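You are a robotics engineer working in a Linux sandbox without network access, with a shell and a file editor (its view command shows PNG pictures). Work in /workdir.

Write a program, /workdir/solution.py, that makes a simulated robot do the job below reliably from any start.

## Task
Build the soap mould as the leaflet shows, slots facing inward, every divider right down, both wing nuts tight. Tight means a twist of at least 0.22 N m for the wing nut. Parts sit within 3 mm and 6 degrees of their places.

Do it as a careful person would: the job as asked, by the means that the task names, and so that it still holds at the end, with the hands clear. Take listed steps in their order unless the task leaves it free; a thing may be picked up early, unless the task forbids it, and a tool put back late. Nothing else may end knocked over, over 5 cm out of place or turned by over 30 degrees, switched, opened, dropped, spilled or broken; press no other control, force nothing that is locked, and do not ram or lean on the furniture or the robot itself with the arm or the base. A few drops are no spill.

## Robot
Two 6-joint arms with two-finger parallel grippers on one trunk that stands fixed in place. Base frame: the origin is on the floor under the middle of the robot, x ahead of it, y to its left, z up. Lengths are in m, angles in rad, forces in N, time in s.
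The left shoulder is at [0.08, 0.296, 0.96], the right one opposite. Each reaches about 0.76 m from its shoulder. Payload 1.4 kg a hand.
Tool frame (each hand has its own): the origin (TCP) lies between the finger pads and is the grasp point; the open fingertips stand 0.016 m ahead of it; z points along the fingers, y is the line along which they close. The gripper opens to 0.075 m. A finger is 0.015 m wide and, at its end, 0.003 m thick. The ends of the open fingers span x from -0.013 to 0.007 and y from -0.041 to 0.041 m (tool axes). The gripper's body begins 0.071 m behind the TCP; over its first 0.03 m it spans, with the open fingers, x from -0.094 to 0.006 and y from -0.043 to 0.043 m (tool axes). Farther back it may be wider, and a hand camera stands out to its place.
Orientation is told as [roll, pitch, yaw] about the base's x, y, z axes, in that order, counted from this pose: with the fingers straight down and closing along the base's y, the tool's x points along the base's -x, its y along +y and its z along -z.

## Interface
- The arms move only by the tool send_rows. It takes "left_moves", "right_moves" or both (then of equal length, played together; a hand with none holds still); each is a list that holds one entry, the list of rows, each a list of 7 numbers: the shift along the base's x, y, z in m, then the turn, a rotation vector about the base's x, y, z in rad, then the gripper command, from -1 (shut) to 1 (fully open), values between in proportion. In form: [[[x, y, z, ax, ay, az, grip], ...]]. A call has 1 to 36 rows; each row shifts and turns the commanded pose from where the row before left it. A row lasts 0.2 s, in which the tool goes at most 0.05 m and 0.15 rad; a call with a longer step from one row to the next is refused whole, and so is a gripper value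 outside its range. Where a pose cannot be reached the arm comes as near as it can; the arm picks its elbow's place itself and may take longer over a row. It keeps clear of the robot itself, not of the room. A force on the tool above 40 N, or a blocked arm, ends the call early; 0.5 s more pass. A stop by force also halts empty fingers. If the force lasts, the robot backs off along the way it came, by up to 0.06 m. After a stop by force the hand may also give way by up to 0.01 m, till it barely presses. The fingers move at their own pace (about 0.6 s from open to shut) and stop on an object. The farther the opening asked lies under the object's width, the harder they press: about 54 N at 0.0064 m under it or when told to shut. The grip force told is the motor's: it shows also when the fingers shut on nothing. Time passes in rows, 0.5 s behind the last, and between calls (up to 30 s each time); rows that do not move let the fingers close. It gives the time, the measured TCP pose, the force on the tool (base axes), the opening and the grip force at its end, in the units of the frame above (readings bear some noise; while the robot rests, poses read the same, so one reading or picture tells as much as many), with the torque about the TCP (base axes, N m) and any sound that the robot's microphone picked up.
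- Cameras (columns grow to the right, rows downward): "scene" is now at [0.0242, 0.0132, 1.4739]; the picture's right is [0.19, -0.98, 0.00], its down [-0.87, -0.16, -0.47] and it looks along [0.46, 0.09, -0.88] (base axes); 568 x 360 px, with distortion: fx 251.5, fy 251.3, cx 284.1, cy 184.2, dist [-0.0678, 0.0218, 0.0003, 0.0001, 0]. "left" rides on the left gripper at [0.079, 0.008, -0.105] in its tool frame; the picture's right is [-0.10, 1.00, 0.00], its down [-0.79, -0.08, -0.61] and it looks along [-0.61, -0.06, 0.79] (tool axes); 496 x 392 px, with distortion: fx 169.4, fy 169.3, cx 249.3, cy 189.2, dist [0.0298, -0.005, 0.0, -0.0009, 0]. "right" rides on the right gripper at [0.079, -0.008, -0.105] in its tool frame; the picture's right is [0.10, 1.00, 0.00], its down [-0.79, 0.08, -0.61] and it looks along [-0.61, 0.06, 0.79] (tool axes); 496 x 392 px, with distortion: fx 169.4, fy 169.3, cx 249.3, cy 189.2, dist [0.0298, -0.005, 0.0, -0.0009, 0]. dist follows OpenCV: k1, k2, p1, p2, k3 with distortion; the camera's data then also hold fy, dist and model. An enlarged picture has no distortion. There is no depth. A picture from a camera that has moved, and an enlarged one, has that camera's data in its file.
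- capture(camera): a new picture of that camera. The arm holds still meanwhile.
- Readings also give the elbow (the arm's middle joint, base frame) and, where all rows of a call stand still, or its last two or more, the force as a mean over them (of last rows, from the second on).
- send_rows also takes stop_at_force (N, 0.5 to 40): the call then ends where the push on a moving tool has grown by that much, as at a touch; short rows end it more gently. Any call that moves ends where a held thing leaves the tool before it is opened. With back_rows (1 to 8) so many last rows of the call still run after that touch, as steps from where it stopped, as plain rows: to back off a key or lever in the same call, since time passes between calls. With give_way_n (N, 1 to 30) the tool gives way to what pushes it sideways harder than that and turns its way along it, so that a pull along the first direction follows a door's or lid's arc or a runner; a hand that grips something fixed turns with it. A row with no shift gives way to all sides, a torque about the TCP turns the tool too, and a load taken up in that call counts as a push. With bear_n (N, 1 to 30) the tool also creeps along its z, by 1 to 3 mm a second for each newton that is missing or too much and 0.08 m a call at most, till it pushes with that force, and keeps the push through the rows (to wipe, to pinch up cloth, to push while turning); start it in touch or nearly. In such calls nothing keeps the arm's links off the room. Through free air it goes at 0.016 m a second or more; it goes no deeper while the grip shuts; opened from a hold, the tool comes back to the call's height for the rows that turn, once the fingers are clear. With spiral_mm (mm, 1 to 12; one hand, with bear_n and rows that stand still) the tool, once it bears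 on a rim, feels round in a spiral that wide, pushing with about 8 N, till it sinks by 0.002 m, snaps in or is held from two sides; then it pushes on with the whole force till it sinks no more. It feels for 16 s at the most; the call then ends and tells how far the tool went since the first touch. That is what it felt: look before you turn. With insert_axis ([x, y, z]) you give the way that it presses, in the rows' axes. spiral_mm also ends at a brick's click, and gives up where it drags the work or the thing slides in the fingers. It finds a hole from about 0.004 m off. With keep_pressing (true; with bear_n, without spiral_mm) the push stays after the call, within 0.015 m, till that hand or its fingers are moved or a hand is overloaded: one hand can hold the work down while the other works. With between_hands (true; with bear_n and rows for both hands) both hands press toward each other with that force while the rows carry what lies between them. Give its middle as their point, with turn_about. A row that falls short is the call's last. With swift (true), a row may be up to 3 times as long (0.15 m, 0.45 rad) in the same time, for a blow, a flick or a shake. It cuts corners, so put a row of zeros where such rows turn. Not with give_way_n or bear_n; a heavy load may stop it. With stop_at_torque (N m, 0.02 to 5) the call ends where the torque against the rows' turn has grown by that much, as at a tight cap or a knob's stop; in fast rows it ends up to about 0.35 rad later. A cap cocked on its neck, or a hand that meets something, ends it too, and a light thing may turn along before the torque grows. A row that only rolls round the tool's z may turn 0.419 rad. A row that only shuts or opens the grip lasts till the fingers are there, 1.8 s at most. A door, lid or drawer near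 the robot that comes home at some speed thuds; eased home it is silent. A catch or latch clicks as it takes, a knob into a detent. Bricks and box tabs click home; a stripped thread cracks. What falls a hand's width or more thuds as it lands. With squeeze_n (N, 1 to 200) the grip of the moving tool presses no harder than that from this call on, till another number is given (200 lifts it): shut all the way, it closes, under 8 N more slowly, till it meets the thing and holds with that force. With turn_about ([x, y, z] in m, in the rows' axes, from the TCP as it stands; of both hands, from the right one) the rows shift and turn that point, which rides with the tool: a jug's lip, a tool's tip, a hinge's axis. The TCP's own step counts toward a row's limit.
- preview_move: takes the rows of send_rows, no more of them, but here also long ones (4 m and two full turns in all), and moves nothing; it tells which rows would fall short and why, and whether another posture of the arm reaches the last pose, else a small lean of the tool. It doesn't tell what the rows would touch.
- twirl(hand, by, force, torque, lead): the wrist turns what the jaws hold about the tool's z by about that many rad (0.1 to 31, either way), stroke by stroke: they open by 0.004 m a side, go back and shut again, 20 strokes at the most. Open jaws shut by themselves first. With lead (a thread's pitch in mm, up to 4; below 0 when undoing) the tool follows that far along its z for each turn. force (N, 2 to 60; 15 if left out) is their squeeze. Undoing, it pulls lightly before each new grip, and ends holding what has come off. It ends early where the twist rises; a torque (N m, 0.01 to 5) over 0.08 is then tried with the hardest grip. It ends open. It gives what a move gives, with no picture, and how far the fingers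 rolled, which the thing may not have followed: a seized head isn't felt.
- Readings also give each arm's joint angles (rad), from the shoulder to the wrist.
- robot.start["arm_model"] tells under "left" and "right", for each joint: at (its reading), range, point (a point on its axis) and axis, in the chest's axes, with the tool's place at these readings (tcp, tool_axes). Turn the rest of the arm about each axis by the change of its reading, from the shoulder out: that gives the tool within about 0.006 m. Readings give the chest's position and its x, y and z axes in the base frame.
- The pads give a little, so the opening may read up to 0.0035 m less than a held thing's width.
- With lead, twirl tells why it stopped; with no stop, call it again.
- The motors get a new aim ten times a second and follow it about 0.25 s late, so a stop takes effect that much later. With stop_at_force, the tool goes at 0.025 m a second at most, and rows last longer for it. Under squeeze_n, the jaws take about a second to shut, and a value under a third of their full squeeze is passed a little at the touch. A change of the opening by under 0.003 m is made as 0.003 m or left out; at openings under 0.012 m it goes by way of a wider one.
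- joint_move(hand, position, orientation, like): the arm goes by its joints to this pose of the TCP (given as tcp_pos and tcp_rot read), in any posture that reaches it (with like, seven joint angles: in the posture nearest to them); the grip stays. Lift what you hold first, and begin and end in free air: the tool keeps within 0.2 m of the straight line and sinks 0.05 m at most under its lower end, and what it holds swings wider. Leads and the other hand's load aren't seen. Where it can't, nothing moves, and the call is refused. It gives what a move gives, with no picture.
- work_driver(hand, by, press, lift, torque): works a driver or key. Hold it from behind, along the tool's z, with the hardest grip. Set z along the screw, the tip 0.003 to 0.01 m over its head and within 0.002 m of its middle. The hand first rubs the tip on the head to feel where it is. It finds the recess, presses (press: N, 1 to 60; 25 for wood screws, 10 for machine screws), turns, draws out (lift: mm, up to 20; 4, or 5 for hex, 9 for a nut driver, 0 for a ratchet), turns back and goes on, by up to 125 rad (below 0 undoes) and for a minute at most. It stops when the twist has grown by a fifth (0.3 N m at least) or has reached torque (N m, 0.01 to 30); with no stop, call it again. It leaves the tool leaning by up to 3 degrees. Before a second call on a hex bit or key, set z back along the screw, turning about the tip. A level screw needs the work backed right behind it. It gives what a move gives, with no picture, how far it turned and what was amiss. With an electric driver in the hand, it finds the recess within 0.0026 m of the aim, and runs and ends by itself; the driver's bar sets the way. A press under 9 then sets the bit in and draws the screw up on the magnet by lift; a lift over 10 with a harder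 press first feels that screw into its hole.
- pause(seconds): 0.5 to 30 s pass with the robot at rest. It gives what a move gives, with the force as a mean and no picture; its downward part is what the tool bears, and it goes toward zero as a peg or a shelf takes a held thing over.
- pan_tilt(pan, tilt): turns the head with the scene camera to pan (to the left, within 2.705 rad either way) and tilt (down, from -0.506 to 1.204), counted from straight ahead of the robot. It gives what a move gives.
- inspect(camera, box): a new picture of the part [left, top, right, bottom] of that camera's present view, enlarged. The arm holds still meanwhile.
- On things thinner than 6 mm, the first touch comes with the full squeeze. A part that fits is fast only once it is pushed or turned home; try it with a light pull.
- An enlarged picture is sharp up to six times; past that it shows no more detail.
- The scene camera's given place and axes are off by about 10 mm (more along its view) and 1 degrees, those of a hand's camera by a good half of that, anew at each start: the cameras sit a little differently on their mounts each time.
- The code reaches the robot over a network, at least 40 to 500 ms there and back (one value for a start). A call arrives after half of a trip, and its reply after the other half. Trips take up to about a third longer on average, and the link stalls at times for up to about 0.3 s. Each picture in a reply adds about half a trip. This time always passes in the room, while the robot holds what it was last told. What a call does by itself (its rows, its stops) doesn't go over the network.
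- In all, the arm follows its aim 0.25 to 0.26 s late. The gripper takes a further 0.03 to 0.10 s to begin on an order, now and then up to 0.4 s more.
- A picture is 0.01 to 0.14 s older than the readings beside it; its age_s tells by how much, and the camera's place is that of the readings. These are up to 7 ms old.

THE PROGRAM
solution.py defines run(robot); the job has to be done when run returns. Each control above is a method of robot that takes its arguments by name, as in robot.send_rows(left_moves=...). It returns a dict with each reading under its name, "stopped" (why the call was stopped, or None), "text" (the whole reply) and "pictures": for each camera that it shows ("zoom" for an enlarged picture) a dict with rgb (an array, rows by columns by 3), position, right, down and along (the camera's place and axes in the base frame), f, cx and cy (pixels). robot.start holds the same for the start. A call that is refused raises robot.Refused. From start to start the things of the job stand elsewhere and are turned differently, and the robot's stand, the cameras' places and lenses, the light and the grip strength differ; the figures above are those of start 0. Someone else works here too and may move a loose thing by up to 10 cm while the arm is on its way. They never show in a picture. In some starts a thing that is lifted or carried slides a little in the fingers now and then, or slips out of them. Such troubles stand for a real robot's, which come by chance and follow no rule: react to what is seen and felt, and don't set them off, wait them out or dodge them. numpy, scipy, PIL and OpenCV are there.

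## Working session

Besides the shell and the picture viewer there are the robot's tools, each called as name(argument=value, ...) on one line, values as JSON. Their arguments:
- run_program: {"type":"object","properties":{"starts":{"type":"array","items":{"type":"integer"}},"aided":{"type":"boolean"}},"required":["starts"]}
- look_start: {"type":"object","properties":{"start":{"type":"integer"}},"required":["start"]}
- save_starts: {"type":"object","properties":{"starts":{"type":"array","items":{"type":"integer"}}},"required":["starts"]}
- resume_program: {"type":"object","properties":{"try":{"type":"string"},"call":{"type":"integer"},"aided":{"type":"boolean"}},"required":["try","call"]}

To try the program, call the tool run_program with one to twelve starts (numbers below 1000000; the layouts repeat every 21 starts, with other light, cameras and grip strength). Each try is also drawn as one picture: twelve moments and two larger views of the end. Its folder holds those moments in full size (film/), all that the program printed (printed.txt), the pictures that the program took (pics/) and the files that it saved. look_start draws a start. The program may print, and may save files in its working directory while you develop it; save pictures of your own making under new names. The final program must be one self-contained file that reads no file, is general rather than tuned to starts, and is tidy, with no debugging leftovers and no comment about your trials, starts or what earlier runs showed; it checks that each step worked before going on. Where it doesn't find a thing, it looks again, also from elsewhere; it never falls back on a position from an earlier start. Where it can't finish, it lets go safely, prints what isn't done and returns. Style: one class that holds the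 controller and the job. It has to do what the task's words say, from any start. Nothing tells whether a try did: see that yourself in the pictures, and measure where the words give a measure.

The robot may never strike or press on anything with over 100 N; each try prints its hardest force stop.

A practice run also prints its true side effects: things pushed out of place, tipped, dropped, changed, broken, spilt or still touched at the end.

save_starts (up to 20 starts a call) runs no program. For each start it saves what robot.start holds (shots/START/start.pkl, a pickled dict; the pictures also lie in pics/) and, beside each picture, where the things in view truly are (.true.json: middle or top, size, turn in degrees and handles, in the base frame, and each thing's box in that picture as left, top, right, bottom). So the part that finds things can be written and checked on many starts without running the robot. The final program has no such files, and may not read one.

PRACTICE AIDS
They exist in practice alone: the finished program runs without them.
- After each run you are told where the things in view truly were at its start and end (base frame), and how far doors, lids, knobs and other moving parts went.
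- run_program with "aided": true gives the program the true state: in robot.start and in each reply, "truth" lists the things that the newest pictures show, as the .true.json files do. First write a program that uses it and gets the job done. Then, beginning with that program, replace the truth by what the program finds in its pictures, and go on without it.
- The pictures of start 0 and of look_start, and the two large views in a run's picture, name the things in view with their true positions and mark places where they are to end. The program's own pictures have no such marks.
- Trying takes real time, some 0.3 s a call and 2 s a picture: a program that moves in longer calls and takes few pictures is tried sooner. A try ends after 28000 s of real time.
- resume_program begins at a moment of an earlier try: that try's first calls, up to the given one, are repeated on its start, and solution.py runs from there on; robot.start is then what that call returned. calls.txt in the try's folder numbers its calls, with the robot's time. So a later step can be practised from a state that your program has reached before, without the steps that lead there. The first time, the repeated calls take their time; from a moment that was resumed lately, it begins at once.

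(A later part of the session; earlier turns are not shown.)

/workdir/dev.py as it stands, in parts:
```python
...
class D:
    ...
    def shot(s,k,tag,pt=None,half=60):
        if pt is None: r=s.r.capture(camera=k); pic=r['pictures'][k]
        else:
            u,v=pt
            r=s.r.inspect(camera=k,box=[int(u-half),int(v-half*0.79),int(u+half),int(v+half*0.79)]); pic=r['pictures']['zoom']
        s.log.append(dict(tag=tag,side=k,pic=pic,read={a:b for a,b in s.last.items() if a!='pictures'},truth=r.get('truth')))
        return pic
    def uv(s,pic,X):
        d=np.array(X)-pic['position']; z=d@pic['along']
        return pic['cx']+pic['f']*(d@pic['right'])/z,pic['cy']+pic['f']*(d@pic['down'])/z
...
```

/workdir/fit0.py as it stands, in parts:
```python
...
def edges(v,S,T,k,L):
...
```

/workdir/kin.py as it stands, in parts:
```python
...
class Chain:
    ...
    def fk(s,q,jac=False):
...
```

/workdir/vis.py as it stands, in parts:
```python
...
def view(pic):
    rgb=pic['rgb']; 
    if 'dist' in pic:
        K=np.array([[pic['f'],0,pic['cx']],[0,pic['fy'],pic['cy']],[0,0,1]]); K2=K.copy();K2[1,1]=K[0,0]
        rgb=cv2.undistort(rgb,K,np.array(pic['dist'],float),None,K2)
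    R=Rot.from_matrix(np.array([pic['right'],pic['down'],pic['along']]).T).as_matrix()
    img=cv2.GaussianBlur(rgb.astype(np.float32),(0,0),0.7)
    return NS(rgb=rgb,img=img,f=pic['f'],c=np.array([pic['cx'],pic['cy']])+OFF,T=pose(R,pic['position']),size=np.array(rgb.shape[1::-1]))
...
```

View /workdir/v/m.png

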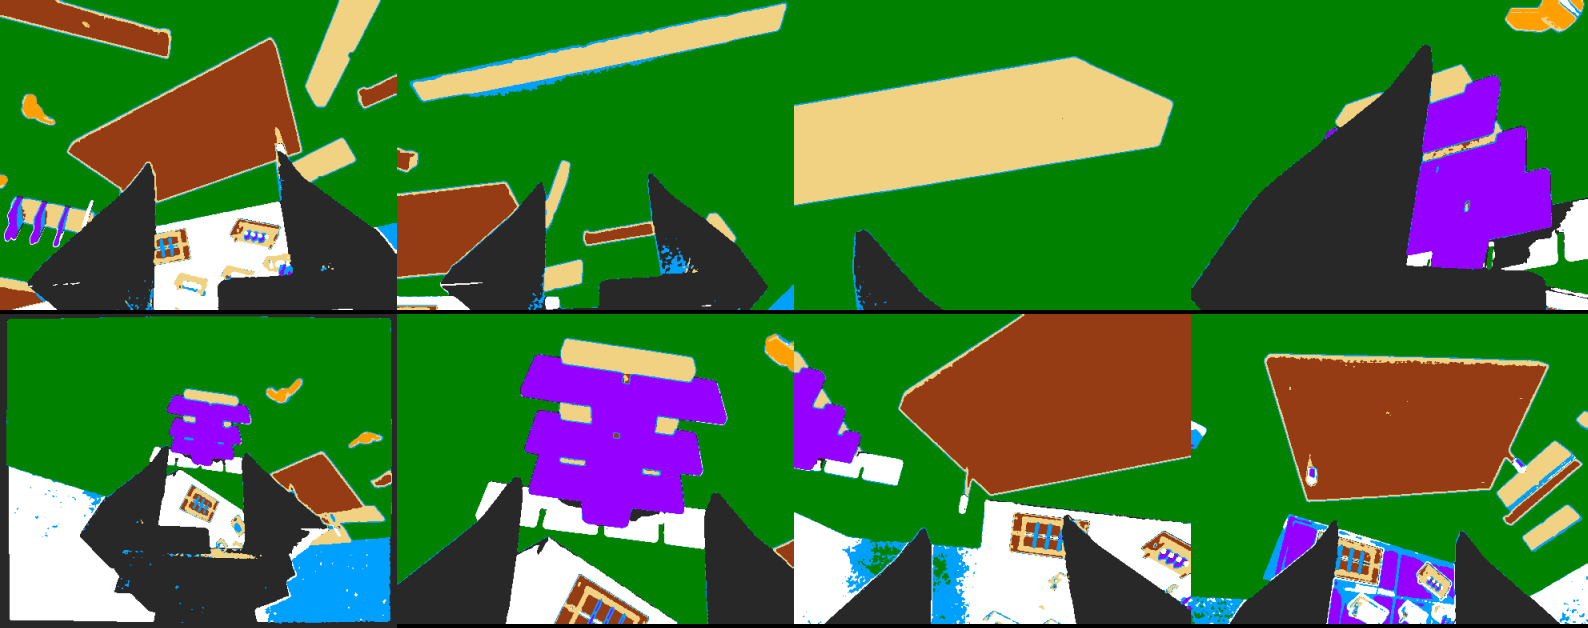

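```bash
cd /workdir; mkdir -p src; cat > src/a_geom.py <<'EOF'
"""Builds the guest soap mould with two arms, guided by the hand cameras."""
from types import SimpleNamespace as Record

import cv2
import numpy as np
from numpy.linalg import inv, norm
from scipy.spatial import ConvexHull
from scipy.spatial.transform import Rotation

MM = 1e-3
DEG = np.pi / 180
TABLE = 0.74
UP = np.array([0.0, 0.0, 1.0])
FINGERS_DOWN = np.diag([-1.0, 1.0, -1.0])
GREEN, GREY, WHITE, LIGHT, DARK, GOLD, PURPLE, OTHER = range(8)


# ------------------------------------------------------------------ poses

def turn(vector):
    """Rotation matrix of a rotation vector."""
    return cv2.Rodrigues(np.asarray(vector, float))[0]


def turn_of(matrix):
    """Rotation vector of a rotation matrix or a pose."""
    return Rotation.from_matrix(matrix[:3, :3]).as_rotvec()


def unit(v):
    return v / np.maximum(norm(v, axis=-1, keepdims=True), 1e-12)


def pose(place=(0, 0, 0), axes=np.eye(3)):
    result = np.eye(4)
    result[:3, :3], result[:3, 3] = axes, place
    return result


def level(x, y, z, yaw=0.0):
    """Upright pose."""
    return pose((x, y, z), turn(UP * yaw))


def yaw_of(frame):
    return np.arctan2(frame[1, 0], frame[0, 0])


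def wrap(angle, period=2 * np.pi):
    return (angle + period / 2) % period - period / 2


def apply(frame, points):
    return np.asarray(points) @ frame[:3, :3].T + frame[:3, 3]


def moved(frame, shift=(0, 0, 0), spin=(0, 0, 0)):
    """The pose shifted, and turned about its own origin, in the outer axes."""
    return pose(frame[:3, 3] + shift, turn(spin) @ frame[:3, :3])


def gap(start, end):
    """Shift and turn that lead from one pose to another, in the outer axes."""
    return np.r_[end[:3, 3] - start[:3, 3], turn_of(end[:3, :3] @ start[:3, :3].T)]


# ------------------------------------------------------------------ shapes

def box(x0, x1, y0, y1, z0, z1):
    return np.array([[x, y, z] for x in (x0, x1) for y in (y0, y1) for z in (z0, z1)], float)


def rod(x, radius, z0, z1, sides=16):
    angles = np.arange(sides) * 2 * np.pi / sides
    radius *= (1 + 1 / np.cos(np.pi / sides)) / 2
    return np.array([[x + radius * np.cos(a), radius * np.sin(a), z] for a in angles for z in (z0, z1)])


def hull_planes(corners):
    planes = ConvexHull(corners).equations
    return planes[np.sort(np.unique(planes.round(6) + 0.0, axis=0, return_index=True)[1])]


def depth_in(planes, points):
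    """How deep each point lies in a union of convex solids; negative outside."""
    heights = points @ planes[..., :3].reshape(-1, 3).T + planes[..., 3].ravel()
    return -heights.reshape(len(points), *planes.shape[:2]).max(2).min(1)


def make_shape(colour, solids, rings=(), metal=(), step=3.0):
    """A union of convex solids (corners in mm) with points sampled along its edges.

    rings are rims of holes as (z, radius, side); metal names the solids of no set colour.
    """
    faces = [hull_planes(corners) for corners in solids]
    most = max(map(len, faces))
    planes = np.array([np.vstack([f] + [f[:1]] * (most - len(f))) for f in faces])
    rows = []
    for index, (corners, face) in enumerate(zip(solids, faces)):
        touches = np.abs(corners @ face[:, :3].T + face[:, 3]) < 1e-3
        for a, b in zip(*np.tril_indices(len(face), -1)):
            ends = np.flatnonzero(touches[:, a] & touches[:, b])
            if len(ends) > 1:
                first, run = corners[ends[0]], corners[ends[-1]] - corners[ends[0]]
                count = max(1, round(norm(run) / step))
                rows += [np.r_[first + t * run, unit(run), face[a, :3], face[b, :3], index, ends[0], ends[-1], t]
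                         for t in (np.arange(count) + 0.5) / count]
    rows = np.array(rows)
    at, along, one, two, source = np.split(rows, [3, 6, 9, 12], 1)
    corner = (one * two).sum(1)
    filled = [depth_in(planes, at + 0.05 * way) > 0 for way in (one + two, one - two, two - one)]
    filled[1:] = [np.where(np.abs(corner) > 0.05, filled[0], f) for f in filled[1:]]
    convex = ~(filled[0] | filled[1] | filled[2])
    keep = convex | (filled[0] & (filled[1] != filled[2]))
    out = unit(np.where(convex[:, None], one + two, np.where(filled[1][:, None], two - one, one - two)))
    table = np.c_[at * MM, along, one, two, out, convex, corner > 0.8, np.isin(source[:, 0], metal)][keep]
    for z, radius, side in rings:
        for a in np.arange(16) * np.pi / 8:
            spoke = np.array([np.cos(a), np.sin(a), 0])
            row = np.r_[(radius * spoke + z * UP) * MM, np.cross(UP, spoke), np.tile(side * UP, 3), 0, 0, 0]
            table = np.vstack([table, row])
    planes[..., 3] *= MM
    corners = np.vstack(solids) * MM
    return Record(colour=colour, planes=planes, solids=[s * MM for s in solids], source=source[keep],
                  low=corners.min(0), high=corners.max(0),
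                  at=table[:, 0:3], along=table[:, 3:6], one=table[:, 6:9], two=table[:, 9:12], out=table[:, 12:15],
                  convex=table[:, 15] > 0, round=table[:, 16] > 0, metal=table[:, 17] > 0)


def crossed(shape, points, eye):
    """Which of the lines from the points to the eye pass through the shape (all in its frame)."""
    result = np.zeros(len(points), bool)
    run = eye - points
    run[np.abs(run) < 1e-12] = 1e-12
    a, b = (shape.low - points) / run, (shape.high - points) / run
    near = np.flatnonzero(np.minimum(a, b).max(1).clip(0) < np.maximum(a, b).min(1).clip(None, 1))
    if len(near):
        normals = shape.planes[..., :3].reshape(-1, 3).T
        size = (len(near), *shape.planes.shape[:2])
        height = (points[near] @ normals).reshape(size) + shape.planes[..., 3]
        slope = (run[near] @ normals).reshape(size)
        slope[np.abs(slope) < 1e-12] = 1e-12
        cut = -height / slope
        enter, leave = np.where(slope < 0, cut, 0).max(2), np.where(slope > 0, cut, 1).min(2)
        result[near] = (enter.clip(0) < leave.clip(None, 1)).any(1)
    return result
EOF
cat > src/c_vision.py <<'EOF'


# ------------------------------------------------------------------ pictures

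def classify(image):
    """Labels each pixel of a white-balanced picture with a colour."""
    r, g, b = np.moveaxis(image + 2, 2, 0)
    red, blue = np.log(r / g), np.log(b / g)
    green = (red < -0.11) & (blue < -0.05)
    bright = 0.85 * (np.median(g[green]) if green.sum() > 500 else 130)
    neutral = (np.abs(red) < 0.10) & (blue > -0.16) & (blue < 0.12)
    warm = (red > 0.04) & (blue <= -0.13)
    labels = np.full(g.shape, OTHER, np.uint8)
    labels[warm] = LIGHT
    labels[warm & (red > 0.20 - 0.27 * blue)] = DARK
    labels[(blue < -0.55 - 0.9 * (red - 0.1).clip(0)) & (red > -0.11)] = GOLD
    labels[blue > 0.14] = PURPLE
    labels[neutral] = np.where(g[neutral] > bright, WHITE, GREY)
    labels[green] = GREEN
    return labels


def make_view(picture, gains):
    """An undistorted, white-balanced and labelled picture with its pinhole data."""
    rgb, f, centre = picture["rgb"], picture["f"], np.array([picture["cx"], picture["cy"]], float)
    if "dist" in picture:
        lens = np.array([[f, 0, centre[0]], [0, picture["fy"], centre[1]], [0, 0, 1]])
        ideal = np.array([[f, 0, centre[0]], [0, f, centre[1]], [0, 0, 1]])
        maps = cv2.initUndistortRectifyMap(lens, np.array(picture["dist"], float), None, ideal,
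                                           rgb.shape[1::-1], cv2.CV_32FC1)
        rgb = cv2.remap(rgb, *maps, cv2.INTER_LINEAR, borderMode=cv2.BORDER_REPLICATE)
    image = cv2.GaussianBlur(rgb.astype(np.float32), (0, 0), 0.7)
    labels = classify(cv2.GaussianBlur(image, (0, 0), 0.6) * gains)
    labels[image.min(2) > 215] = WHITE
    axes = Rotation.from_matrix(np.array([picture[k] for k in ("right", "down", "along")]).T).as_matrix()
    return Record(image=image, labels=labels, f=f, centre=centre, size=np.array(rgb.shape[1::-1]),
                  stated=pose(picture["position"], axes))


def project(view, points):
    return view.f * points[..., :2] / points[..., 2:].clip(1e-4) + view.centre


def read_pixels(image, pixels):
    """Interpolated values of a picture at any array of pixel places."""
    flat = pixels.astype(np.float32).reshape(len(pixels), -1, 2)
    mode = cv2.INTER_NEAREST if image.dtype == np.uint8 else cv2.INTER_LINEAR
    values = cv2.remap(image, flat[..., 0], flat[..., 1], mode, borderMode=cv2.BORDER_REPLICATE)
    return values.reshape(pixels.shape[:-1] + image.shape[2:])


def edges_in_sight(shape, frame, scene):
    """The edge points of a shape that the camera sees, and which of them border on another colour.

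    frame is the shape's pose and scene a list of (shape, pose), all in the camera's frame.
    """
    eye = inv(frame)[:3, 3]
    sight = unit(eye - shape.at)
    one, two = (shape.one * sight).sum(1), (shape.two * sight).sum(1)
    rim = (one * two < 0) & shape.convex
    seen = np.where(shape.round, rim, (np.maximum(one, two) > 0.02) | ~shape.convex)
    index = np.flatnonzero(seen & (np.abs((shape.along * sight).sum(1)) < 0.97))
    points = apply(frame, shape.at[index] + 0.15 * MM * shape.out[index])
    across = unit(np.cross(shape.along[index], sight[index]))
    across *= np.where((across * shape.out[index]).sum(1) < 0, -1, 1)[:, None]
    beyond = 3 * apply(frame, shape.at[index] + 1.0 * MM * across)
    hidden, outline = np.zeros(len(index), bool), rim[index] & ~shape.metal[index]
    for other, place in scene:
        back = inv(place)
        hidden |= crossed(other, apply(back, points), back[:3, 3])
        if other.colour == shape.colour:
            outline[outline] = ~crossed(other, apply(back, beyond[outline]), back[:3, 3])
    return index[~hidden], across[~hidden], outline[~hidden]


def search_edges(view, shape, frame, sight, reach):
    """Looks across each edge point, up to reach pixels each way, for steps of the right colours."""
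    index, across, outline = sight
    points = apply(frame, shape.at[index])
    pixels = project(view, points)
    ok = (points[:, 2] > 0.02) & (pixels > 4).all(1) & (pixels < view.size - 5).all(1) & (outline | (reach <= 4))
    if not ok.any():
        return None
    index, across, outline, points, pixels = index[ok], across[ok], outline[ok], points[ok], pixels[ok]
    along = unit(project(view, points + 0.1 * MM * shape.along[index] @ frame[:3, :3].T) - pixels)
    normal = along[:, ::-1] * (-1, 1)
    outward = project(view, points + 0.1 * MM * across @ frame[:3, :3].T) - pixels
    normal *= np.sign((normal * outward).sum(1))[:, None]
    steps = np.arange(-reach - 3, reach + 4)
    line = pixels[:, None] + steps[:, None] * normal[:, None]
    profile = sum(read_pixels(view.image, line + k * along[:, None]) for k in (-1.5, 0, 1.5)) / 3
    labels = read_pixels(view.labels, line)
    slope = norm(profile[:, 2:] - profile[:, :-2], axis=2)
    before, here, after = slope[:, 1:-3], slope[:, 2:-2], slope[:, 3:-1]
    own, grey = labels == shape.colour, labels == GREY
    if shape.colour == WHITE:
        own, grey = own | grey, np.zeros_like(grey)
    elif shape.colour == GREY:
        grey = np.zeros_like(grey)
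    elif shape.colour == GOLD:
        own = own | (labels == LIGHT) | (labels == WHITE)
    inner, outer = own[:, :-6] | own[:, 1:-5], own[:, 6:]
    covered = grey[:, :-6] | grey[:, 6:]
    right = np.where(outline[:, None], inner & ~outer, inner | outer) & ~covered | shape.metal[index, None]
    weight = np.where((here > before) & (here >= after) & (here > 6) & right, (here / 30).clip(0, 1), 0)
    fine = (0.5 * (before - after) / (before - 2 * here + after).clip(None, -1e-6)).clip(-0.5, 0.5)
    return Record(view=view, index=index, normal=normal, weight=weight, counts=outline & ~covered[:, reach],
                  found=steps[3:-3] + fine + (pixels * normal).sum(1)[:, None])


def fit(views, camera, doubt, bodies, covers=(), reaches=(12, 8, 6, 4, 3, 2, 2)):
    """Moves the camera and the bodies until their edges lie on those of the pictures.

    doubt is the covariance of the camera's pose. A body has a shape, a pose, and a slack for each shift and
    turn in its own axes; a held one is posed in the camera's frame, as are the covers, which only hide things.
    Each body is given its match (the share of its outline that was found) and the support (how many points).
    """
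    start, rest = camera, [body.pose for body in bodies]
    prior = np.diag(np.concatenate([np.zeros(6)] + [1 / np.square(body.slack) for body in bodies]))
    prior[:6, :6] = inv(doubt)

    def frame_of(body):
        return body.pose if body.held else inv(camera) @ body.pose

    for reach in reaches:
        scene = [(body.shape, frame_of(body)) for body in bodies]
        searches = []
        for k, (shape, frame) in enumerate(scene):
            sight = edges_in_sight(shape, frame, scene + list(covers))
            searches += [(k, s) for view in views if (s := search_edges(view, shape, frame, sight, reach))]
        for _ in range(3):
            drift = np.concatenate([gap(start, camera)] +
                                   [gap(np.eye(4), inv(r) @ body.pose) for r, body in zip(rest, bodies)])
            matrix, pull = prior.copy(), -prior @ drift
            tally = np.zeros((len(bodies), 3))
            for k, s in searches:
                body, frame, rows = bodies[k], frame_of(bodies[k]), np.arange(len(s.index))
                local = body.shape.at[s.index]
                points = apply(frame, local)
                scale = s.view.f / points[:, 2].clip(0.01)
                noise = np.hypot(max(0.7, reach / 2.5), 0.15 * MM * scale)
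                misses = s.found - (project(s.view, points) * s.normal).sum(1)[:, None]
                weights = s.weight * np.exp(-0.5 * (misses / noise[:, None]) ** 2)
                best = weights.argmax(1)
                s.miss, s.trust = misses[rows, best], weights[rows, best]
                good = (s.weight[rows, best] > 0) & (np.abs(s.miss) < 1.5 * noise)
                tally[k] += (good & s.counts).sum(), s.counts.sum(), good.sum()
                push = np.c_[s.normal, -(s.normal * points[:, :2]).sum(1) * scale / s.view.f] * scale[:, None]
                outer, inner = push @ camera[:3, :3].T, push @ frame[:3, :3]
                s.slopes = np.c_[-outer, -np.cross(points @ camera[:3, :3].T, outer), inner, np.cross(local, inner)]
                s.slopes[:, :6] *= not body.held
                slots = np.r_[0:6, 6 + 6 * k:12 + 6 * k]
                weighted = s.slopes.T * (s.trust / (2 * noise) ** 2)
                matrix[np.ix_(slots, slots)] += weighted @ s.slopes
                pull[slots] += weighted @ s.miss
            step = np.linalg.solve(matrix, pull).reshape(-1, 6)
            camera = moved(camera, step[0, :3], step[0, 3:])
            for body, change in zip(bodies, step[1:]):
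                body.pose = body.pose @ pose(change[:3], turn(change[3:]))
    for body, (found, wanted, support) in zip(bodies, tally):
        body.match, body.support = found / max(wanted, 1), support
    return Record(camera=camera, doubt=inv(matrix), searches=searches)


def silhouette(view, shape, frame, shrink=1):
    """Mask of the pixels that a shape covers, in the picture reduced by a factor."""
    mask = np.zeros(-(-view.size[::-1] // shrink), np.uint8)
    for corners in shape.solids:
        points = apply(frame, corners)
        if points[:, 2].min() > 0.01:
            pixels = (project(view, points) / shrink).clip(-5000, 5000)
            cv2.fillConvexPoly(mask, cv2.convexHull((8 * pixels).round().astype(np.int32)), 1, shift=3)
    return mask
EOF
cat > lib.py <<'EOF'
import pickle,inspect,glob
for _f in sorted(glob.glob('/workdir/src/[a-d]_*.py')): exec(compile(open(_f).read(),_f,'exec'))
np.set_printoptions(precision=2,suppress=True,linewidth=200)
def white(rgb):
    m=np.median(rgb[300:390,200:300].reshape(-1,3).astype(float),0); return (m[1]/m).astype(np.float32)
def gains_of(st,side): return white(pickle.load(open(f'/workdir/shots/{st}/start.pkl','rb'))['pictures'][side]['rgb'])
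def sheet(ims,out,cols=4,sc=1):
    if sc!=1: ims=[cv2.resize(i,None,fx=sc,fy=sc,interpolation=cv2.INTER_AREA) for i in ims]
    cols=min(cols,len(ims))
    h=max(i.shape[0] for i in ims);w=max(i.shape[1] for i in ims); W=np.zeros((h*((len(ims)+cols-1)//cols),w*cols,3),np.uint8)
    for k,i in enumerate(ims): W[(k//cols)*h:(k//cols)*h+i.shape[0],(k%cols)*w:(k%cols)*w+i.shape[1]]=i
    cv2.imwrite(out,W[...,::-1])
COL=np.array([[0,130,0],[40,40,40],[255,255,255],[240,210,130],[150,60,20],[255,160,0],[150,0,255],[0,160,255]],np.uint8)
def draw(v,scene,covers=(),sc=1,text=None):
    img=cv2.resize(v.image.clip(0,255).astype(np.uint8),None,fx=sc,fy=sc,interpolation=cv2.INTER_CUBIC)
    for S,T in scene:
        k,_,o=edges_in_sight(S,T,list(scene)+list(covers)); X=apply(T,S.at[k]); uv=(project(v,X)+.5)*sc-.5
        for p,oo,z in zip(uv,o,X[:,2]):
            if abs(p).max()<5000 and z>0.01: cv2.circle(img,tuple(int(round(x*8)) for x in p),5,(255,0,0) if oo else (0,80,255),-1,cv2.LINE_AA,3)
    if text: cv2.putText(img,text,(3,12),0,0.45,(255,255,0),1,cv2.LINE_AA)
    return img
def body(shape,T,slack=(1e-5,)*6,held=False): return Record(shape=shape,pose=T,slack=np.array(slack),held=held)
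WIDE=np.diag([.02]*3+[.06]*3)**2
def coarse(v,S,T,rng=0.13):
    m=np.where(v.labels==S.colour,1,np.where(v.labels==GREY,0,-1)).astype(np.float32)
    if S.colour==GREY: m=np.where(v.labels==GREY,1,-1).astype(np.float32)
    R=int(v.f*rng); best=None
    for a in np.radians([-6,-3,0,3,6]):
        T1=moved(T,spin=unit(T[:3,3])*a)
        s=silhouette(v,S,T1).astype(np.float32); s=s-0.5*(cv2.dilate(s,np.ones((15,15)))-s)
        c=cv2.matchTemplate(cv2.copyMakeBorder(m,R,R,R,R,cv2.BORDER_CONSTANT,value=0),s,cv2.TM_CCORR)
        _,mx,_,loc=cv2.minMaxLoc(c)
        if best is None or mx>best[0]: best=(mx,T1,np.array(loc)-R)
    _,T1,d=best; c=np.clip(project(v,T1[:3,3]),0,v.size)
    a=unit(np.r_[(c-v.centre)/v.f,1]);b=unit(np.r_[(c+d-v.centre)/v.f,1])
    return pose(axes=turn(np.cross(a,b)))@T1
def bundle(model,names,sets,par={},iters=4,reaches=(3,2,2),step=2.0,slack=(.02,)*3+(.06,)*3):
    """sets: list of [views,T(cam frame),covers(list or fn)]; model returns dict for make_shape"""
    par={**{k:p.default for k,p in inspect.signature(model).parameters.items()},**par}
    for it in range(iters):
        S=make_shape(**model(**par),step=step)
        def pts(m):
            so=m['solids']; P=[so[int(s)][int(a)]*(1-t)+so[int(s)][int(b)]*t for s,a,b,t in S.source]; a=np.arange(16)*np.pi/8
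            for z,r,_ in m.get('rings',()): P+=list(np.c_[r*np.cos(a),r*np.sin(a),z+0*a])
            return np.array(P)/1e3
        dP=[(pts(model(**{**par,n:par[n]+0.1}))-S.at)/0.1 for n in names]
        A=np.eye(len(names))*0.5;B=np.zeros(len(names));rs=[]
        for st in sets:
            b=body(S,st[1],slack,True); res=fit(st[0],np.eye(4),WIDE,[b],st[2],reaches); st[1]=b.pose
            if not res.searches: continue
            J=np.vstack([np.c_[s.slopes[:,6:],np.array([(d[s.index]*s.slopes[:,6:9]).sum(1) for d in dP]).T] for _,s in res.searches])
            R=np.concatenate([s.miss for _,s in res.searches]);W=np.concatenate([s.trust for _,s in res.searches])
            H=(J.T*W)@J;g=(J.T*W)@R; H[:6,:6]+=np.diag(1/np.square(slack))
            G=np.linalg.solve(H[:6,:6],H[:6,6:]); A+=H[6:,6:]-H[6:,:6]@G; B+=g[6:]-G.T@g[:6]; rs.append((np.sqrt((W*R*R).sum()/max(W.sum(),1e-6)),b.match))
        x=np.linalg.solve(A,B)
        for n,d in zip(names,x): par[n]=round(float(par[n]+d),2)
    print({n:par[n] for n in names},np.sqrt(np.diag(inv(A))).round(2)); rs=np.array(rs); print('rms',np.median(rs[:,0]).round(2),'match',np.sort(rs[:,1])[:12])
    return par,make_shape(**model(**par))
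EOF
cat > models.py <<'EOF'
from lib import *
def base(L=135,W=75,H=18,gd=10,gl=122.7,g0=46.5,g1=59.5,sx=110.5,sr=4,sh=88):
    s=[rod(sx,sr,H,sh),rod(-sx,sr,H,sh),box(-L,L,-W,W,0,gd),box(-L,L,-g0,g0,gd,H)]
    for a in(1,-1):
        s+=[box(-L,L,a*g1,a*W,gd,H),box(a*gl,a*L,g0,g1,gd,H),box(a*gl,a*L,-g0,-g1,gd,H)]
    return dict(colour=DARK,solids=s,metal=(0,1))
def side(L=122,H=48,t=2,b=8,c0=2.5,c1=44.5,c2=49.5,e0=86,e1=97,w=6):
    s=[box(-L,L,-w,t,0,H),box(-L,L,t,w,0,b)]
    for a in(1,-1): s+=[box(a*u,a*v,t,w,b,H) for u,v in((c0,c1),(c2,e0),(e1,L))]
    return dict(colour=LIGHT,solids=s)
def end(L=50,H=40,t=1,c=2.5,w=5): return dict(colour=LIGHT,solids=[box(-L,L,-w,t,0,H),box(-L,-c,t,w,0,H),box(c,L,t,w,0,H)])
def longdiv(L=90,H=36,b=18,c0=2.5,c1=42,c2=47,w=2):
    return dict(colour=WHITE,solids=[box(-L,L,-w,w,0,b)]+[box(a*u,a*v,-w,w,b,H) for a in(1,-1) for u,v in((c0,c1),(c2,L))])
def cross(L=50,H=40,b=18,c=2.5,tw=15,T=54,w=2):
    return dict(colour=PURPLE,solids=[box(-L,L,-w,w,b,H),box(-L,-c,-w,w,0,b),box(c,L,-w,w,0,b),box(-tw,tw,-w,w,H,T)])
def bar(L=68,W=9,H=16,b=6,l=60,r=4.6):
    return dict(colour=DARK,solids=[box(-L,L,-W,W,b,H),box(-L,-l,-W,W,0,b),box(l,L,-W,W,0,b)],rings=[(H,r,1)])
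def nut(r=7.5,h=10,hr=4,t=1.5,x0=7,z0=1.5,x1=12,z1=4,x2=19,z2=13,x3=18.5,z3=19,x4=13,z4=19.5,x5=6,z5=9):
    w=[(x0,z0),(x1,z1),(x2,z2),(x3,z3),(x4,z4),(x5,z5)]
    return dict(colour=GOLD,solids=[rod(0,r,0,h)]+[np.array([[a*x,y,z] for x,z in w for y in(-t,t)]) for a in(1,-1)],rings=[(h,hr,1),(0,hr,-1)])
EOF
cat > t1.py <<'EOF'
from models import *
import time
S=make_shape(**base()); sets=[];meta=[]
t=time.time()
for f,st,B in(('p2_509',0,level(.509,.13,.74,np.radians(-90))),('p2_484',2,level(.484,.043,.74,np.radians(-67)))):
    for e in pickle.load(open(f'data/{f}.pkl','rb')):
        if e['tag']!='base':continue
        v=make_view(e['pic'],gains_of(st,e['side'])); T=coarse(v,S,inv(v.stated)@B); b=body(S,T,(.02,)*3+(.06,)*3,True)
        fit([v],np.eye(4),WIDE,[b],reaches=(30,20,12,8,6,4,3,2)); sets.append([[v],b.pose,()]); meta.append((e,B,st))
print((time.time()-t)/len(sets))
for off in (0,-0.5,0.5):
    for s in sets: s[0][0].centre+=off
    par,S=bundle(base,'H gd gl g0 g1 sx sr sh W'.split(),sets,{},iters=2)
    for s in sets: s[0][0].centre-=off
par,S=bundle(base,'H gd gl g0 g1 sx sr sh W'.split(),sets,{},iters=2)
out=[]
for (e,B,st),s in zip(meta,sets):
    v=s[0][0]; C=B@inv(s[1]); k=e['side']
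    out.append(dict(side=k,st=st,q=e['read'][k+'_joint angles'],Cr=v.stated,Ct=C,read=e['read'],B=B))
pickle.dump(out,open('data/cal.pkl','wb'))
EOF
export OMP_NUM_THREADS=1 OPENBLAS_NUM_THREADS=1; time python3 t1.py
cat > t5.py <<'EOF'
from lib import *
from kin import Chain
from dev import rpy
from scipy.optimize import least_squares
D=pickle.load(open('data/cal.pkl','rb'))
for st in (0,2):
  for k in('left','right'):
    E=[e for e in D if e['st']==st and e['side']==k]; ch=Chain(pickle.load(open(f'shots/{st}/start.pkl','rb')),k)
    Q=np.array([np.delete(e['q'],2) for e in E])
    def feats(q):
        p,R,J,P=ch.fk(q,True); A=J[3:].T
        com=[None,(P[1]+P[2])/2,(P[2]+P[3])/2,(P[3]+P[4])/2,P[5],p+R@[-0.044,0,-0.1]]; m=[0,1.5,1.0,0.4,0.4,0.7]
        return np.array([sum(A[i]@np.cross(com[j]-P[i],[0,0,-9.8*m[j]]) for j in range(max(i,1),6)) for i in range(6)])
    F=np.array([feats(q) for q in Q])
    def res(x,mode):
        o=[]
        for e,q,f in zip(E,Q,F):
            p,R=ch.fk(q); X=inv(pose(p,R))@e['Cr']
            dq=x[:6]+(x[12:18]*f if mode>0 else 0)
            p,R=ch.fk(q+dq); C=pose(p,R)@X@pose(x[6:9],turn(x[9:12]))
            o.append(gap(C,e['Ct'])*np.r_[[1000]*3,[57.3*4]*3])
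        return np.r_[np.ravel(o),x[:6]*10,x[6:9]*100,x[9:12]*100,x[12:]*10]
    for mode in(0,1):
        r=least_squares(res,np.zeros(18),args=(mode,),loss='soft_l1'); x=r.x; R=r.fun[:6*len(E)].reshape(-1,6)/[1,1,1,4,4,4]
        print(st,k,mode,'off',np.degrees(x[:6]),'cam',x[6:9]*1e3,np.degrees(x[9:12]),'sag',np.degrees(x[12:]),'rms',R.std(0))
    dq=[]
    for e,q,rr in zip(E,Q,R):
        p,R_,J,P=ch.fk(q,True); J=J.copy(); J[:3]=np.cross(J[3:].T,e['Cr'][:3,3]-P).T
        dq.append(np.degrees(np.linalg.solve(J,np.r_[rr[:3]/1e3,np.radians(rr[3:])])))
    print('   joint resid std',np.std(dq,0)); 
    if st==0 and k=='left':
        for a,b in zip(dq,F): print('     ',a,b)
EOF
python3 t5.py
```

```text
0.08514612913131714
{'H': 17.16, 'gd': 10.0, 'gl': 122.68, 'g0': 46.47, 'g1': 59.49, 'sx': 110.12, 'sr': 3.85, 'sh': 87.16, 'W': 75.06} [0.07 0.07 0.03 0.01 0.02 0.02 0.01 0.1  0.02]
rms 0.33 match [0.36 0.5  0.51 0.55 0.56 0.61 0.61 0.62 0.64 0.66 0.66 0.67]
{'H': 17.39, 'gd': 10.24, 'gl': 122.67, 'g0': 46.46, 'g1': 59.48, 'sx': 110.09, 'sr': 3.84, 'sh': 87.43, 'W': 75.05} [0.07 0.07 0.03 0.01 0.02 0.02 0.01 0.1  0.02]
rms 0.33 match [0.43 0.51 0.55 0.58 0.6  0.6  0.61 0.62 0.62 0.64 0.66 0.66]
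{'H': 17.3, 'gd': 10.16, 'gl': 122.69, 'g0': 46.51, 'g1': 59.53, 'sx': 110.13, 'sr': 3.84, 'sh': 87.32, 'W': 75.12} [0.07 0.07 0.03 0.01 0.02 0.02 0.01 0.1  0.02]
rms 0.33 match [0.43 0.5  0.5  0.59 0.6  0.61 0.62 0.62 0.66 0.67 0.67 0.67]
{'H': 17.4, 'gd': 10.25, 'gl': 122.68, 'g0': 46.48, 'g1': 59.51, 'sx': 110.11, 'sr': 3.84, 'sh': 87.48, 'W': 75.08} [0.07 0.07 0.03 0.01 0.02 0.02 0.01 0.1  0.02]
rms 0.33 match [0.42 0.5  0.52 0.59 0.61 0.62 0.62 0.63 0.66 0.66 0.67 0.68]
0 left 0 off [ 0.8359 -0.2226  1.2503 -1.5215  1.9161 -0.4929] cam [1.9668 4.0794 3.1885] [0.0522 0.6179 0.427 ] sag [0. 0. 0. 0. 0. 0.] rms [ 2.0938 11.0947  7.2025  2.0036  0.4142  0.7389]
0 left 1 off [ 0.833  -0.1539 -0.9592 -1.453   1.9016 -0.4937] cam [2.0592 4.4271 2.7875] [0.1082 0.6014 0.4226] sag [-0.     -0.0031  0.4251 -0.3852 -0.3564 -0.0093] rms [ 2.1179 11.0894  7.2128  2.005   0.4141  0.7423]
   joint resid std [2.0081 1.3067 2.8482 2.1297 2.5506 2.1415]
      [ 0.1623  0.1341 -0.1638  0.005   0.0694 -0.3111] [ 0.      8.6956  5.5057  0.9569 -0.0206  0.0001]
      [-0.0342 -1.3525  2.6976 -1.6108 -0.0591 -0.1359] [ 0.     12.0347  5.1127  0.1916 -0.198   0.0001]
      [ 0.0613  0.3197 -0.5474  0.534   0.1355  0.3962] [ 0.      8.2243  5.1672  0.2482 -0.1973  0.0001]
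      [ 0.113   0.2606 -0.2879  0.2505  0.1507  0.3619] [ 0.      9.8952  5.1052  0.1638 -0.293   0.    ]
      [ 0.9276  3.0883 -5.8567  4.716  -0.0828  1.2592] [ 0.      9.8446  5.0823  0.1434 -0.2963  0.    ]
      [ 0.0293  0.163  -0.087   0.1691  0.1751  0.3218] [ 0.      9.8943  5.1043  0.1623 -0.295   0.    ]
      [ 0.0084 -0.3964  0.4523 -0.1715 -0.1304  0.0234] [ 0.     10.2472  5.3063  0.3674 -0.1776 -0.    ]
      [-0.2463 -1.7379  3.0706 -2.392  -0.112  -0.5805] [ 0.     10.6659  5.3716  0.5232 -0.2379  0.0001]
      [-0.0213 -0.2392  0.664  -0.5643  0.0682  0.1824] [ 0.      9.907   5.2632  0.3219 -0.0071 -0.    ]
      [ 8.7424  3.8983 -9.8458  7.2447 11.0822  9.2522] [ 0.      8.7907  5.3535  0.5211  0.1454 -0.0001]
      [ 0.3056 -0.2838  0.566  -0.5848  0.1554  0.203 ] [ 0.      8.6294  5.3464  0.5268  0.1452 -0.0001]
      [-0.0608 -0.4228  0.6807 -0.6412  0.0357  0.1444] [ 0.      8.6488  5.3658  0.5324  0.1467 -0.0001]
      [ 0.3088 -0.9311  0.5346  0.2396 -0.4678  0.0493] [ 0.      9.711   5.0112  0.246  -0.0459  0.    ]
      [-0.3012 -0.0557  0.0692 -0.1274 -0.0439 -0.0584] [ 0.     10.7862  5.2793  0.3811  0.1911  0.0001]
      [-0.0153  0.0442  0.0431 -0.0674  0.067   0.0051] [ 0.     10.7311  5.2115  0.294  -0.2861 -0.    ]
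      [-0.1998  0.1845 -0.2414  0.1118 -0.1948 -0.3046] [ 0.      7.7995  5.4103  0.7044 -0.1143 -0.0001]
      [ 0.073   0.1991 -0.2223  0.065  -0.1764 -0.3229] [ 0.      7.6429  5.4073  0.7045 -0.1132 -0.0001]
      [-0.1966  0.1347 -0.2639  0.1744 -0.1294 -0.2325] [ 0.      7.7263  5.4178  0.706  -0.1121 -0.0001]
0 right 0 off [ 1.1623  0.8437 -1.7527  1.9966  3.4393 -2.8821] cam [-7.0172 -2.6318 13.0383] [ 0.0971 -0.0463  0.0064] sag [0. 0. 0. 0. 0. 0.] rms [4.726  8.7342 6.3457 0.8086 0.753  0.8034]
0 right 1 off [ 1.143   0.0003 -0.6521  0.7491  3.6592 -2.8931] cam [-6.299  -3.9202 16.8672] [-0.5572  0.1431  0.152 ] sag [ 0.      0.0499 -0.2107  2.6695  4.2583 -0.0331] rms [4.7549 8.7947 6.189  0.6763 0.7185 0.6765]
   joint resid std [0.9641 2.7194 4.4671 2.4263 1.3693 1.0119]
2 left 0 off [ 1.3143 -0.7341  1.621  -1.844   2.2569  1.6526] cam [-0.2389  0.465  16.3118] [-0.1778  0.2367  0.1513] sag [0. 0. 0. 0. 0. 0.] rms [3.2101 3.168  8.8632 1.1466 0.4809 0.3406]
2 left 1 off [ 1.4104 -2.7064 -4.7573 -1.5202  2.3576  1.7839] cam [-0.4583  0.67   17.1763] [-0.1118  0.2142  0.1515] sag [-0.      0.1758  1.2535 -0.937   0.0043  0.0014] rms [3.1614 3.0482 8.1398 1.1563 0.5901 0.3396]
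   joint resid std [0.7222 0.5847 1.9845 2.3637 1.1543 0.7609]
2 right 0 off [ 0.0969  0.7961  0.3491 -0.4822  0.6013  0.3242] cam [-6.4571  1.4047  0.1068] [-0.1465  0.3357  0.2988] sag [0. 0. 0. 0. 0. 0.] rms [4.5491 7.1639 2.8745 0.6468 0.7011 0.6538]
2 right 1 off [ 0.0885  0.5912  1.879  -1.0336  0.5383  0.2936] cam [-6.4541  0.4746  1.0484] [-0.2989  0.2581  0.2427] sag [-0.      0.0122 -0.306   1.454   0.9812  0.0246] rms [4.5553 7.0899 2.9346 0.677  0.6696 0.6547]
   joint resid std [0.9072 3.6689 7.4008 4.7982 0.887  1.5934]
real	0m22.979s
user	0m22.438s
sys	0m0.408s
```

```bash
cd /workdir; cat > t6.py <<'EOF'
from models import *
S=make_shape(**base()); R=[]
for f,st,B in(('p2_509',0,level(.509,.13,.74,np.radians(-90))),('p2_484',2,level(.484,.043,.74,np.radians(-67)))):
    for e in pickle.load(open(f'data/{f}.pkl','rb')):
        if e['tag']!='base':continue
        v=make_view(e['pic'],gains_of(st,e['side'])); T=coarse(v,S,inv(v.stated)@B); b=body(S,T,(.02,)*3+(.06,)*3,True)
        res=fit([v],np.eye(4),WIDE,[b],reaches=(30,20,12,8,6,4,3,2)); R.append((b.match,len(R),v,b.pose,T,res))
R.sort(key=lambda r:r[0]); print(np.array([r[0] for r in R]))
sheet([draw(r[2],[(S,r[3])]) for r in R[:3]]+[draw(Record(**{**vars(r[2]),'image':COL[r[2].labels]}),[(S,r[4])]) for r in R[:3]],'v/m.png',3)
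EOF
python3 t6.py
```

```text
[0.49 0.57 0.6  0.62 0.62 0.63 0.63 0.65 0.66 0.67 0.68 0.68 0.69 0.71 0.71 0.72 0.73 0.74 0.74 0.76 0.77 0.77 0.77 0.78 0.78 0.78 0.78 0.78 0.78 0.79 0.79 0.8  0.8  0.8  0.8  0.82 0.82 0.83 0.83
 0.83 0.84 0.84 0.85 0.85 0.85 0.85 0.86 0.88 0.9  0.92 0.93 0.93 0.94 0.94 0.95 0.95 0.96 0.96 0.96 0.96 0.96 0.97 0.97 0.97 0.98 0.98 0.98 0.98 0.98 0.99 0.99 0.99]
```

View /workdir/v/m.png

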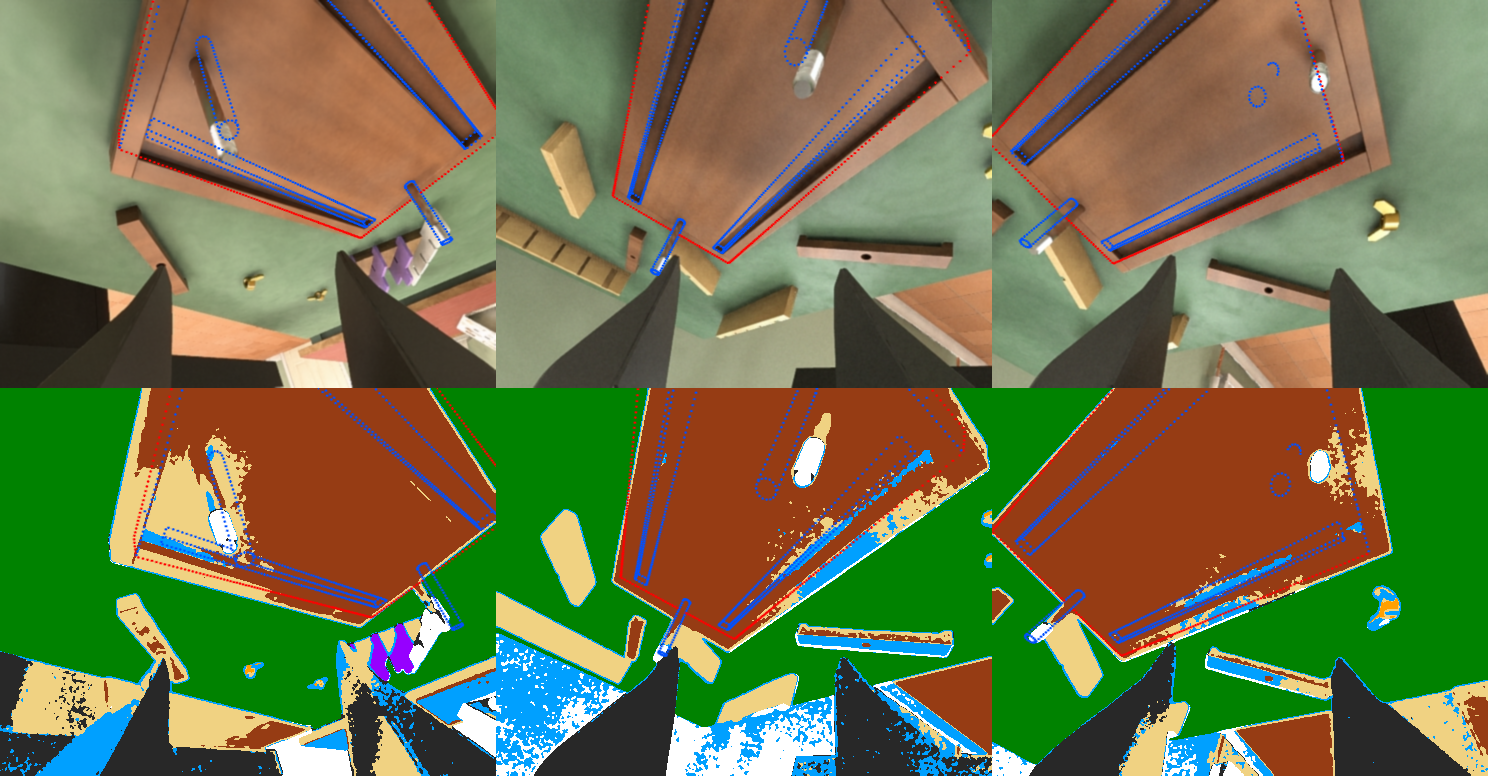

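```bash
cd /workdir; cat > t7.py <<'EOF'
from models import *
def feat(rgb):
    im=cv2.GaussianBlur(rgb.astype(np.float32),(0,0),1.0)+2
    r,g,b=np.moveaxis(im,2,0); a=np.log(r/g);c=np.log(b/g); m=(a<-0.13)&(c<-0.15)
    ga=np.exp([-0.25-np.median(a[m]),0,-0.23-np.median(c[m])]); im=im*ga
    r,g,b=np.moveaxis(im,2,0)
    gm=cv2.morphologyEx(im.astype(np.float32),cv2.MORPH_GRADIENT,np.ones((3,3))).max(2)<14
    return np.degrees(np.arctan2(g-b,r-g))[gm],(np.ptp(im,axis=2)/im.max(2))[gm],(im.max(2)/np.median(g[m]))[gm],ga
H=0;H2=0
for f in('p1','p2_509','p2_484'):
    G=[]
    for e in pickle.load(open(f'data/{f}.pkl','rb')):
        h,s,v,ga=feat(e['pic']['rgb']); G.append(ga); H=H+np.histogram2d(s,h,[100,135],[[0,1],[-90,180]])[0]; k=s>0.1; H2=H2+np.histogram2d(v[k],h[k],[100,135],[[0,2.2],[-90,180]])[0]
    print(np.std(G,0))
ims=[]
for H,top in((H,1),(H2,2.2)):
  H=np.log1p(H); H=(H/H.max()*255).astype(np.uint8); H=cv2.applyColorMap(cv2.resize(H,(675,400)),cv2.COLORMAP_TURBO)
  for x in range(-80,180,20):
    u=int((x+90)*2.5); cv2.line(H,(u,390),(u,400),(255,255,255)); cv2.putText(H,'%d'%x,(u-10,385),0,0.4,(255,255,255))
  for y in np.arange(0,top,top/10):
    u=int(y*400/top); cv2.line(H,(0,u),(8,u),(255,255,255)); cv2.putText(H,'%.2f'%y,(10,u+4),0,0.4,(255,255,255))
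  ims.append(H[...,::-1])
sheet(ims,'v/m.png')
EOF
python3 t7.py
```

```text
[0.01 0.   0.01]
[0.01 0.   0.02]
[0.01 0.   0.03]
```

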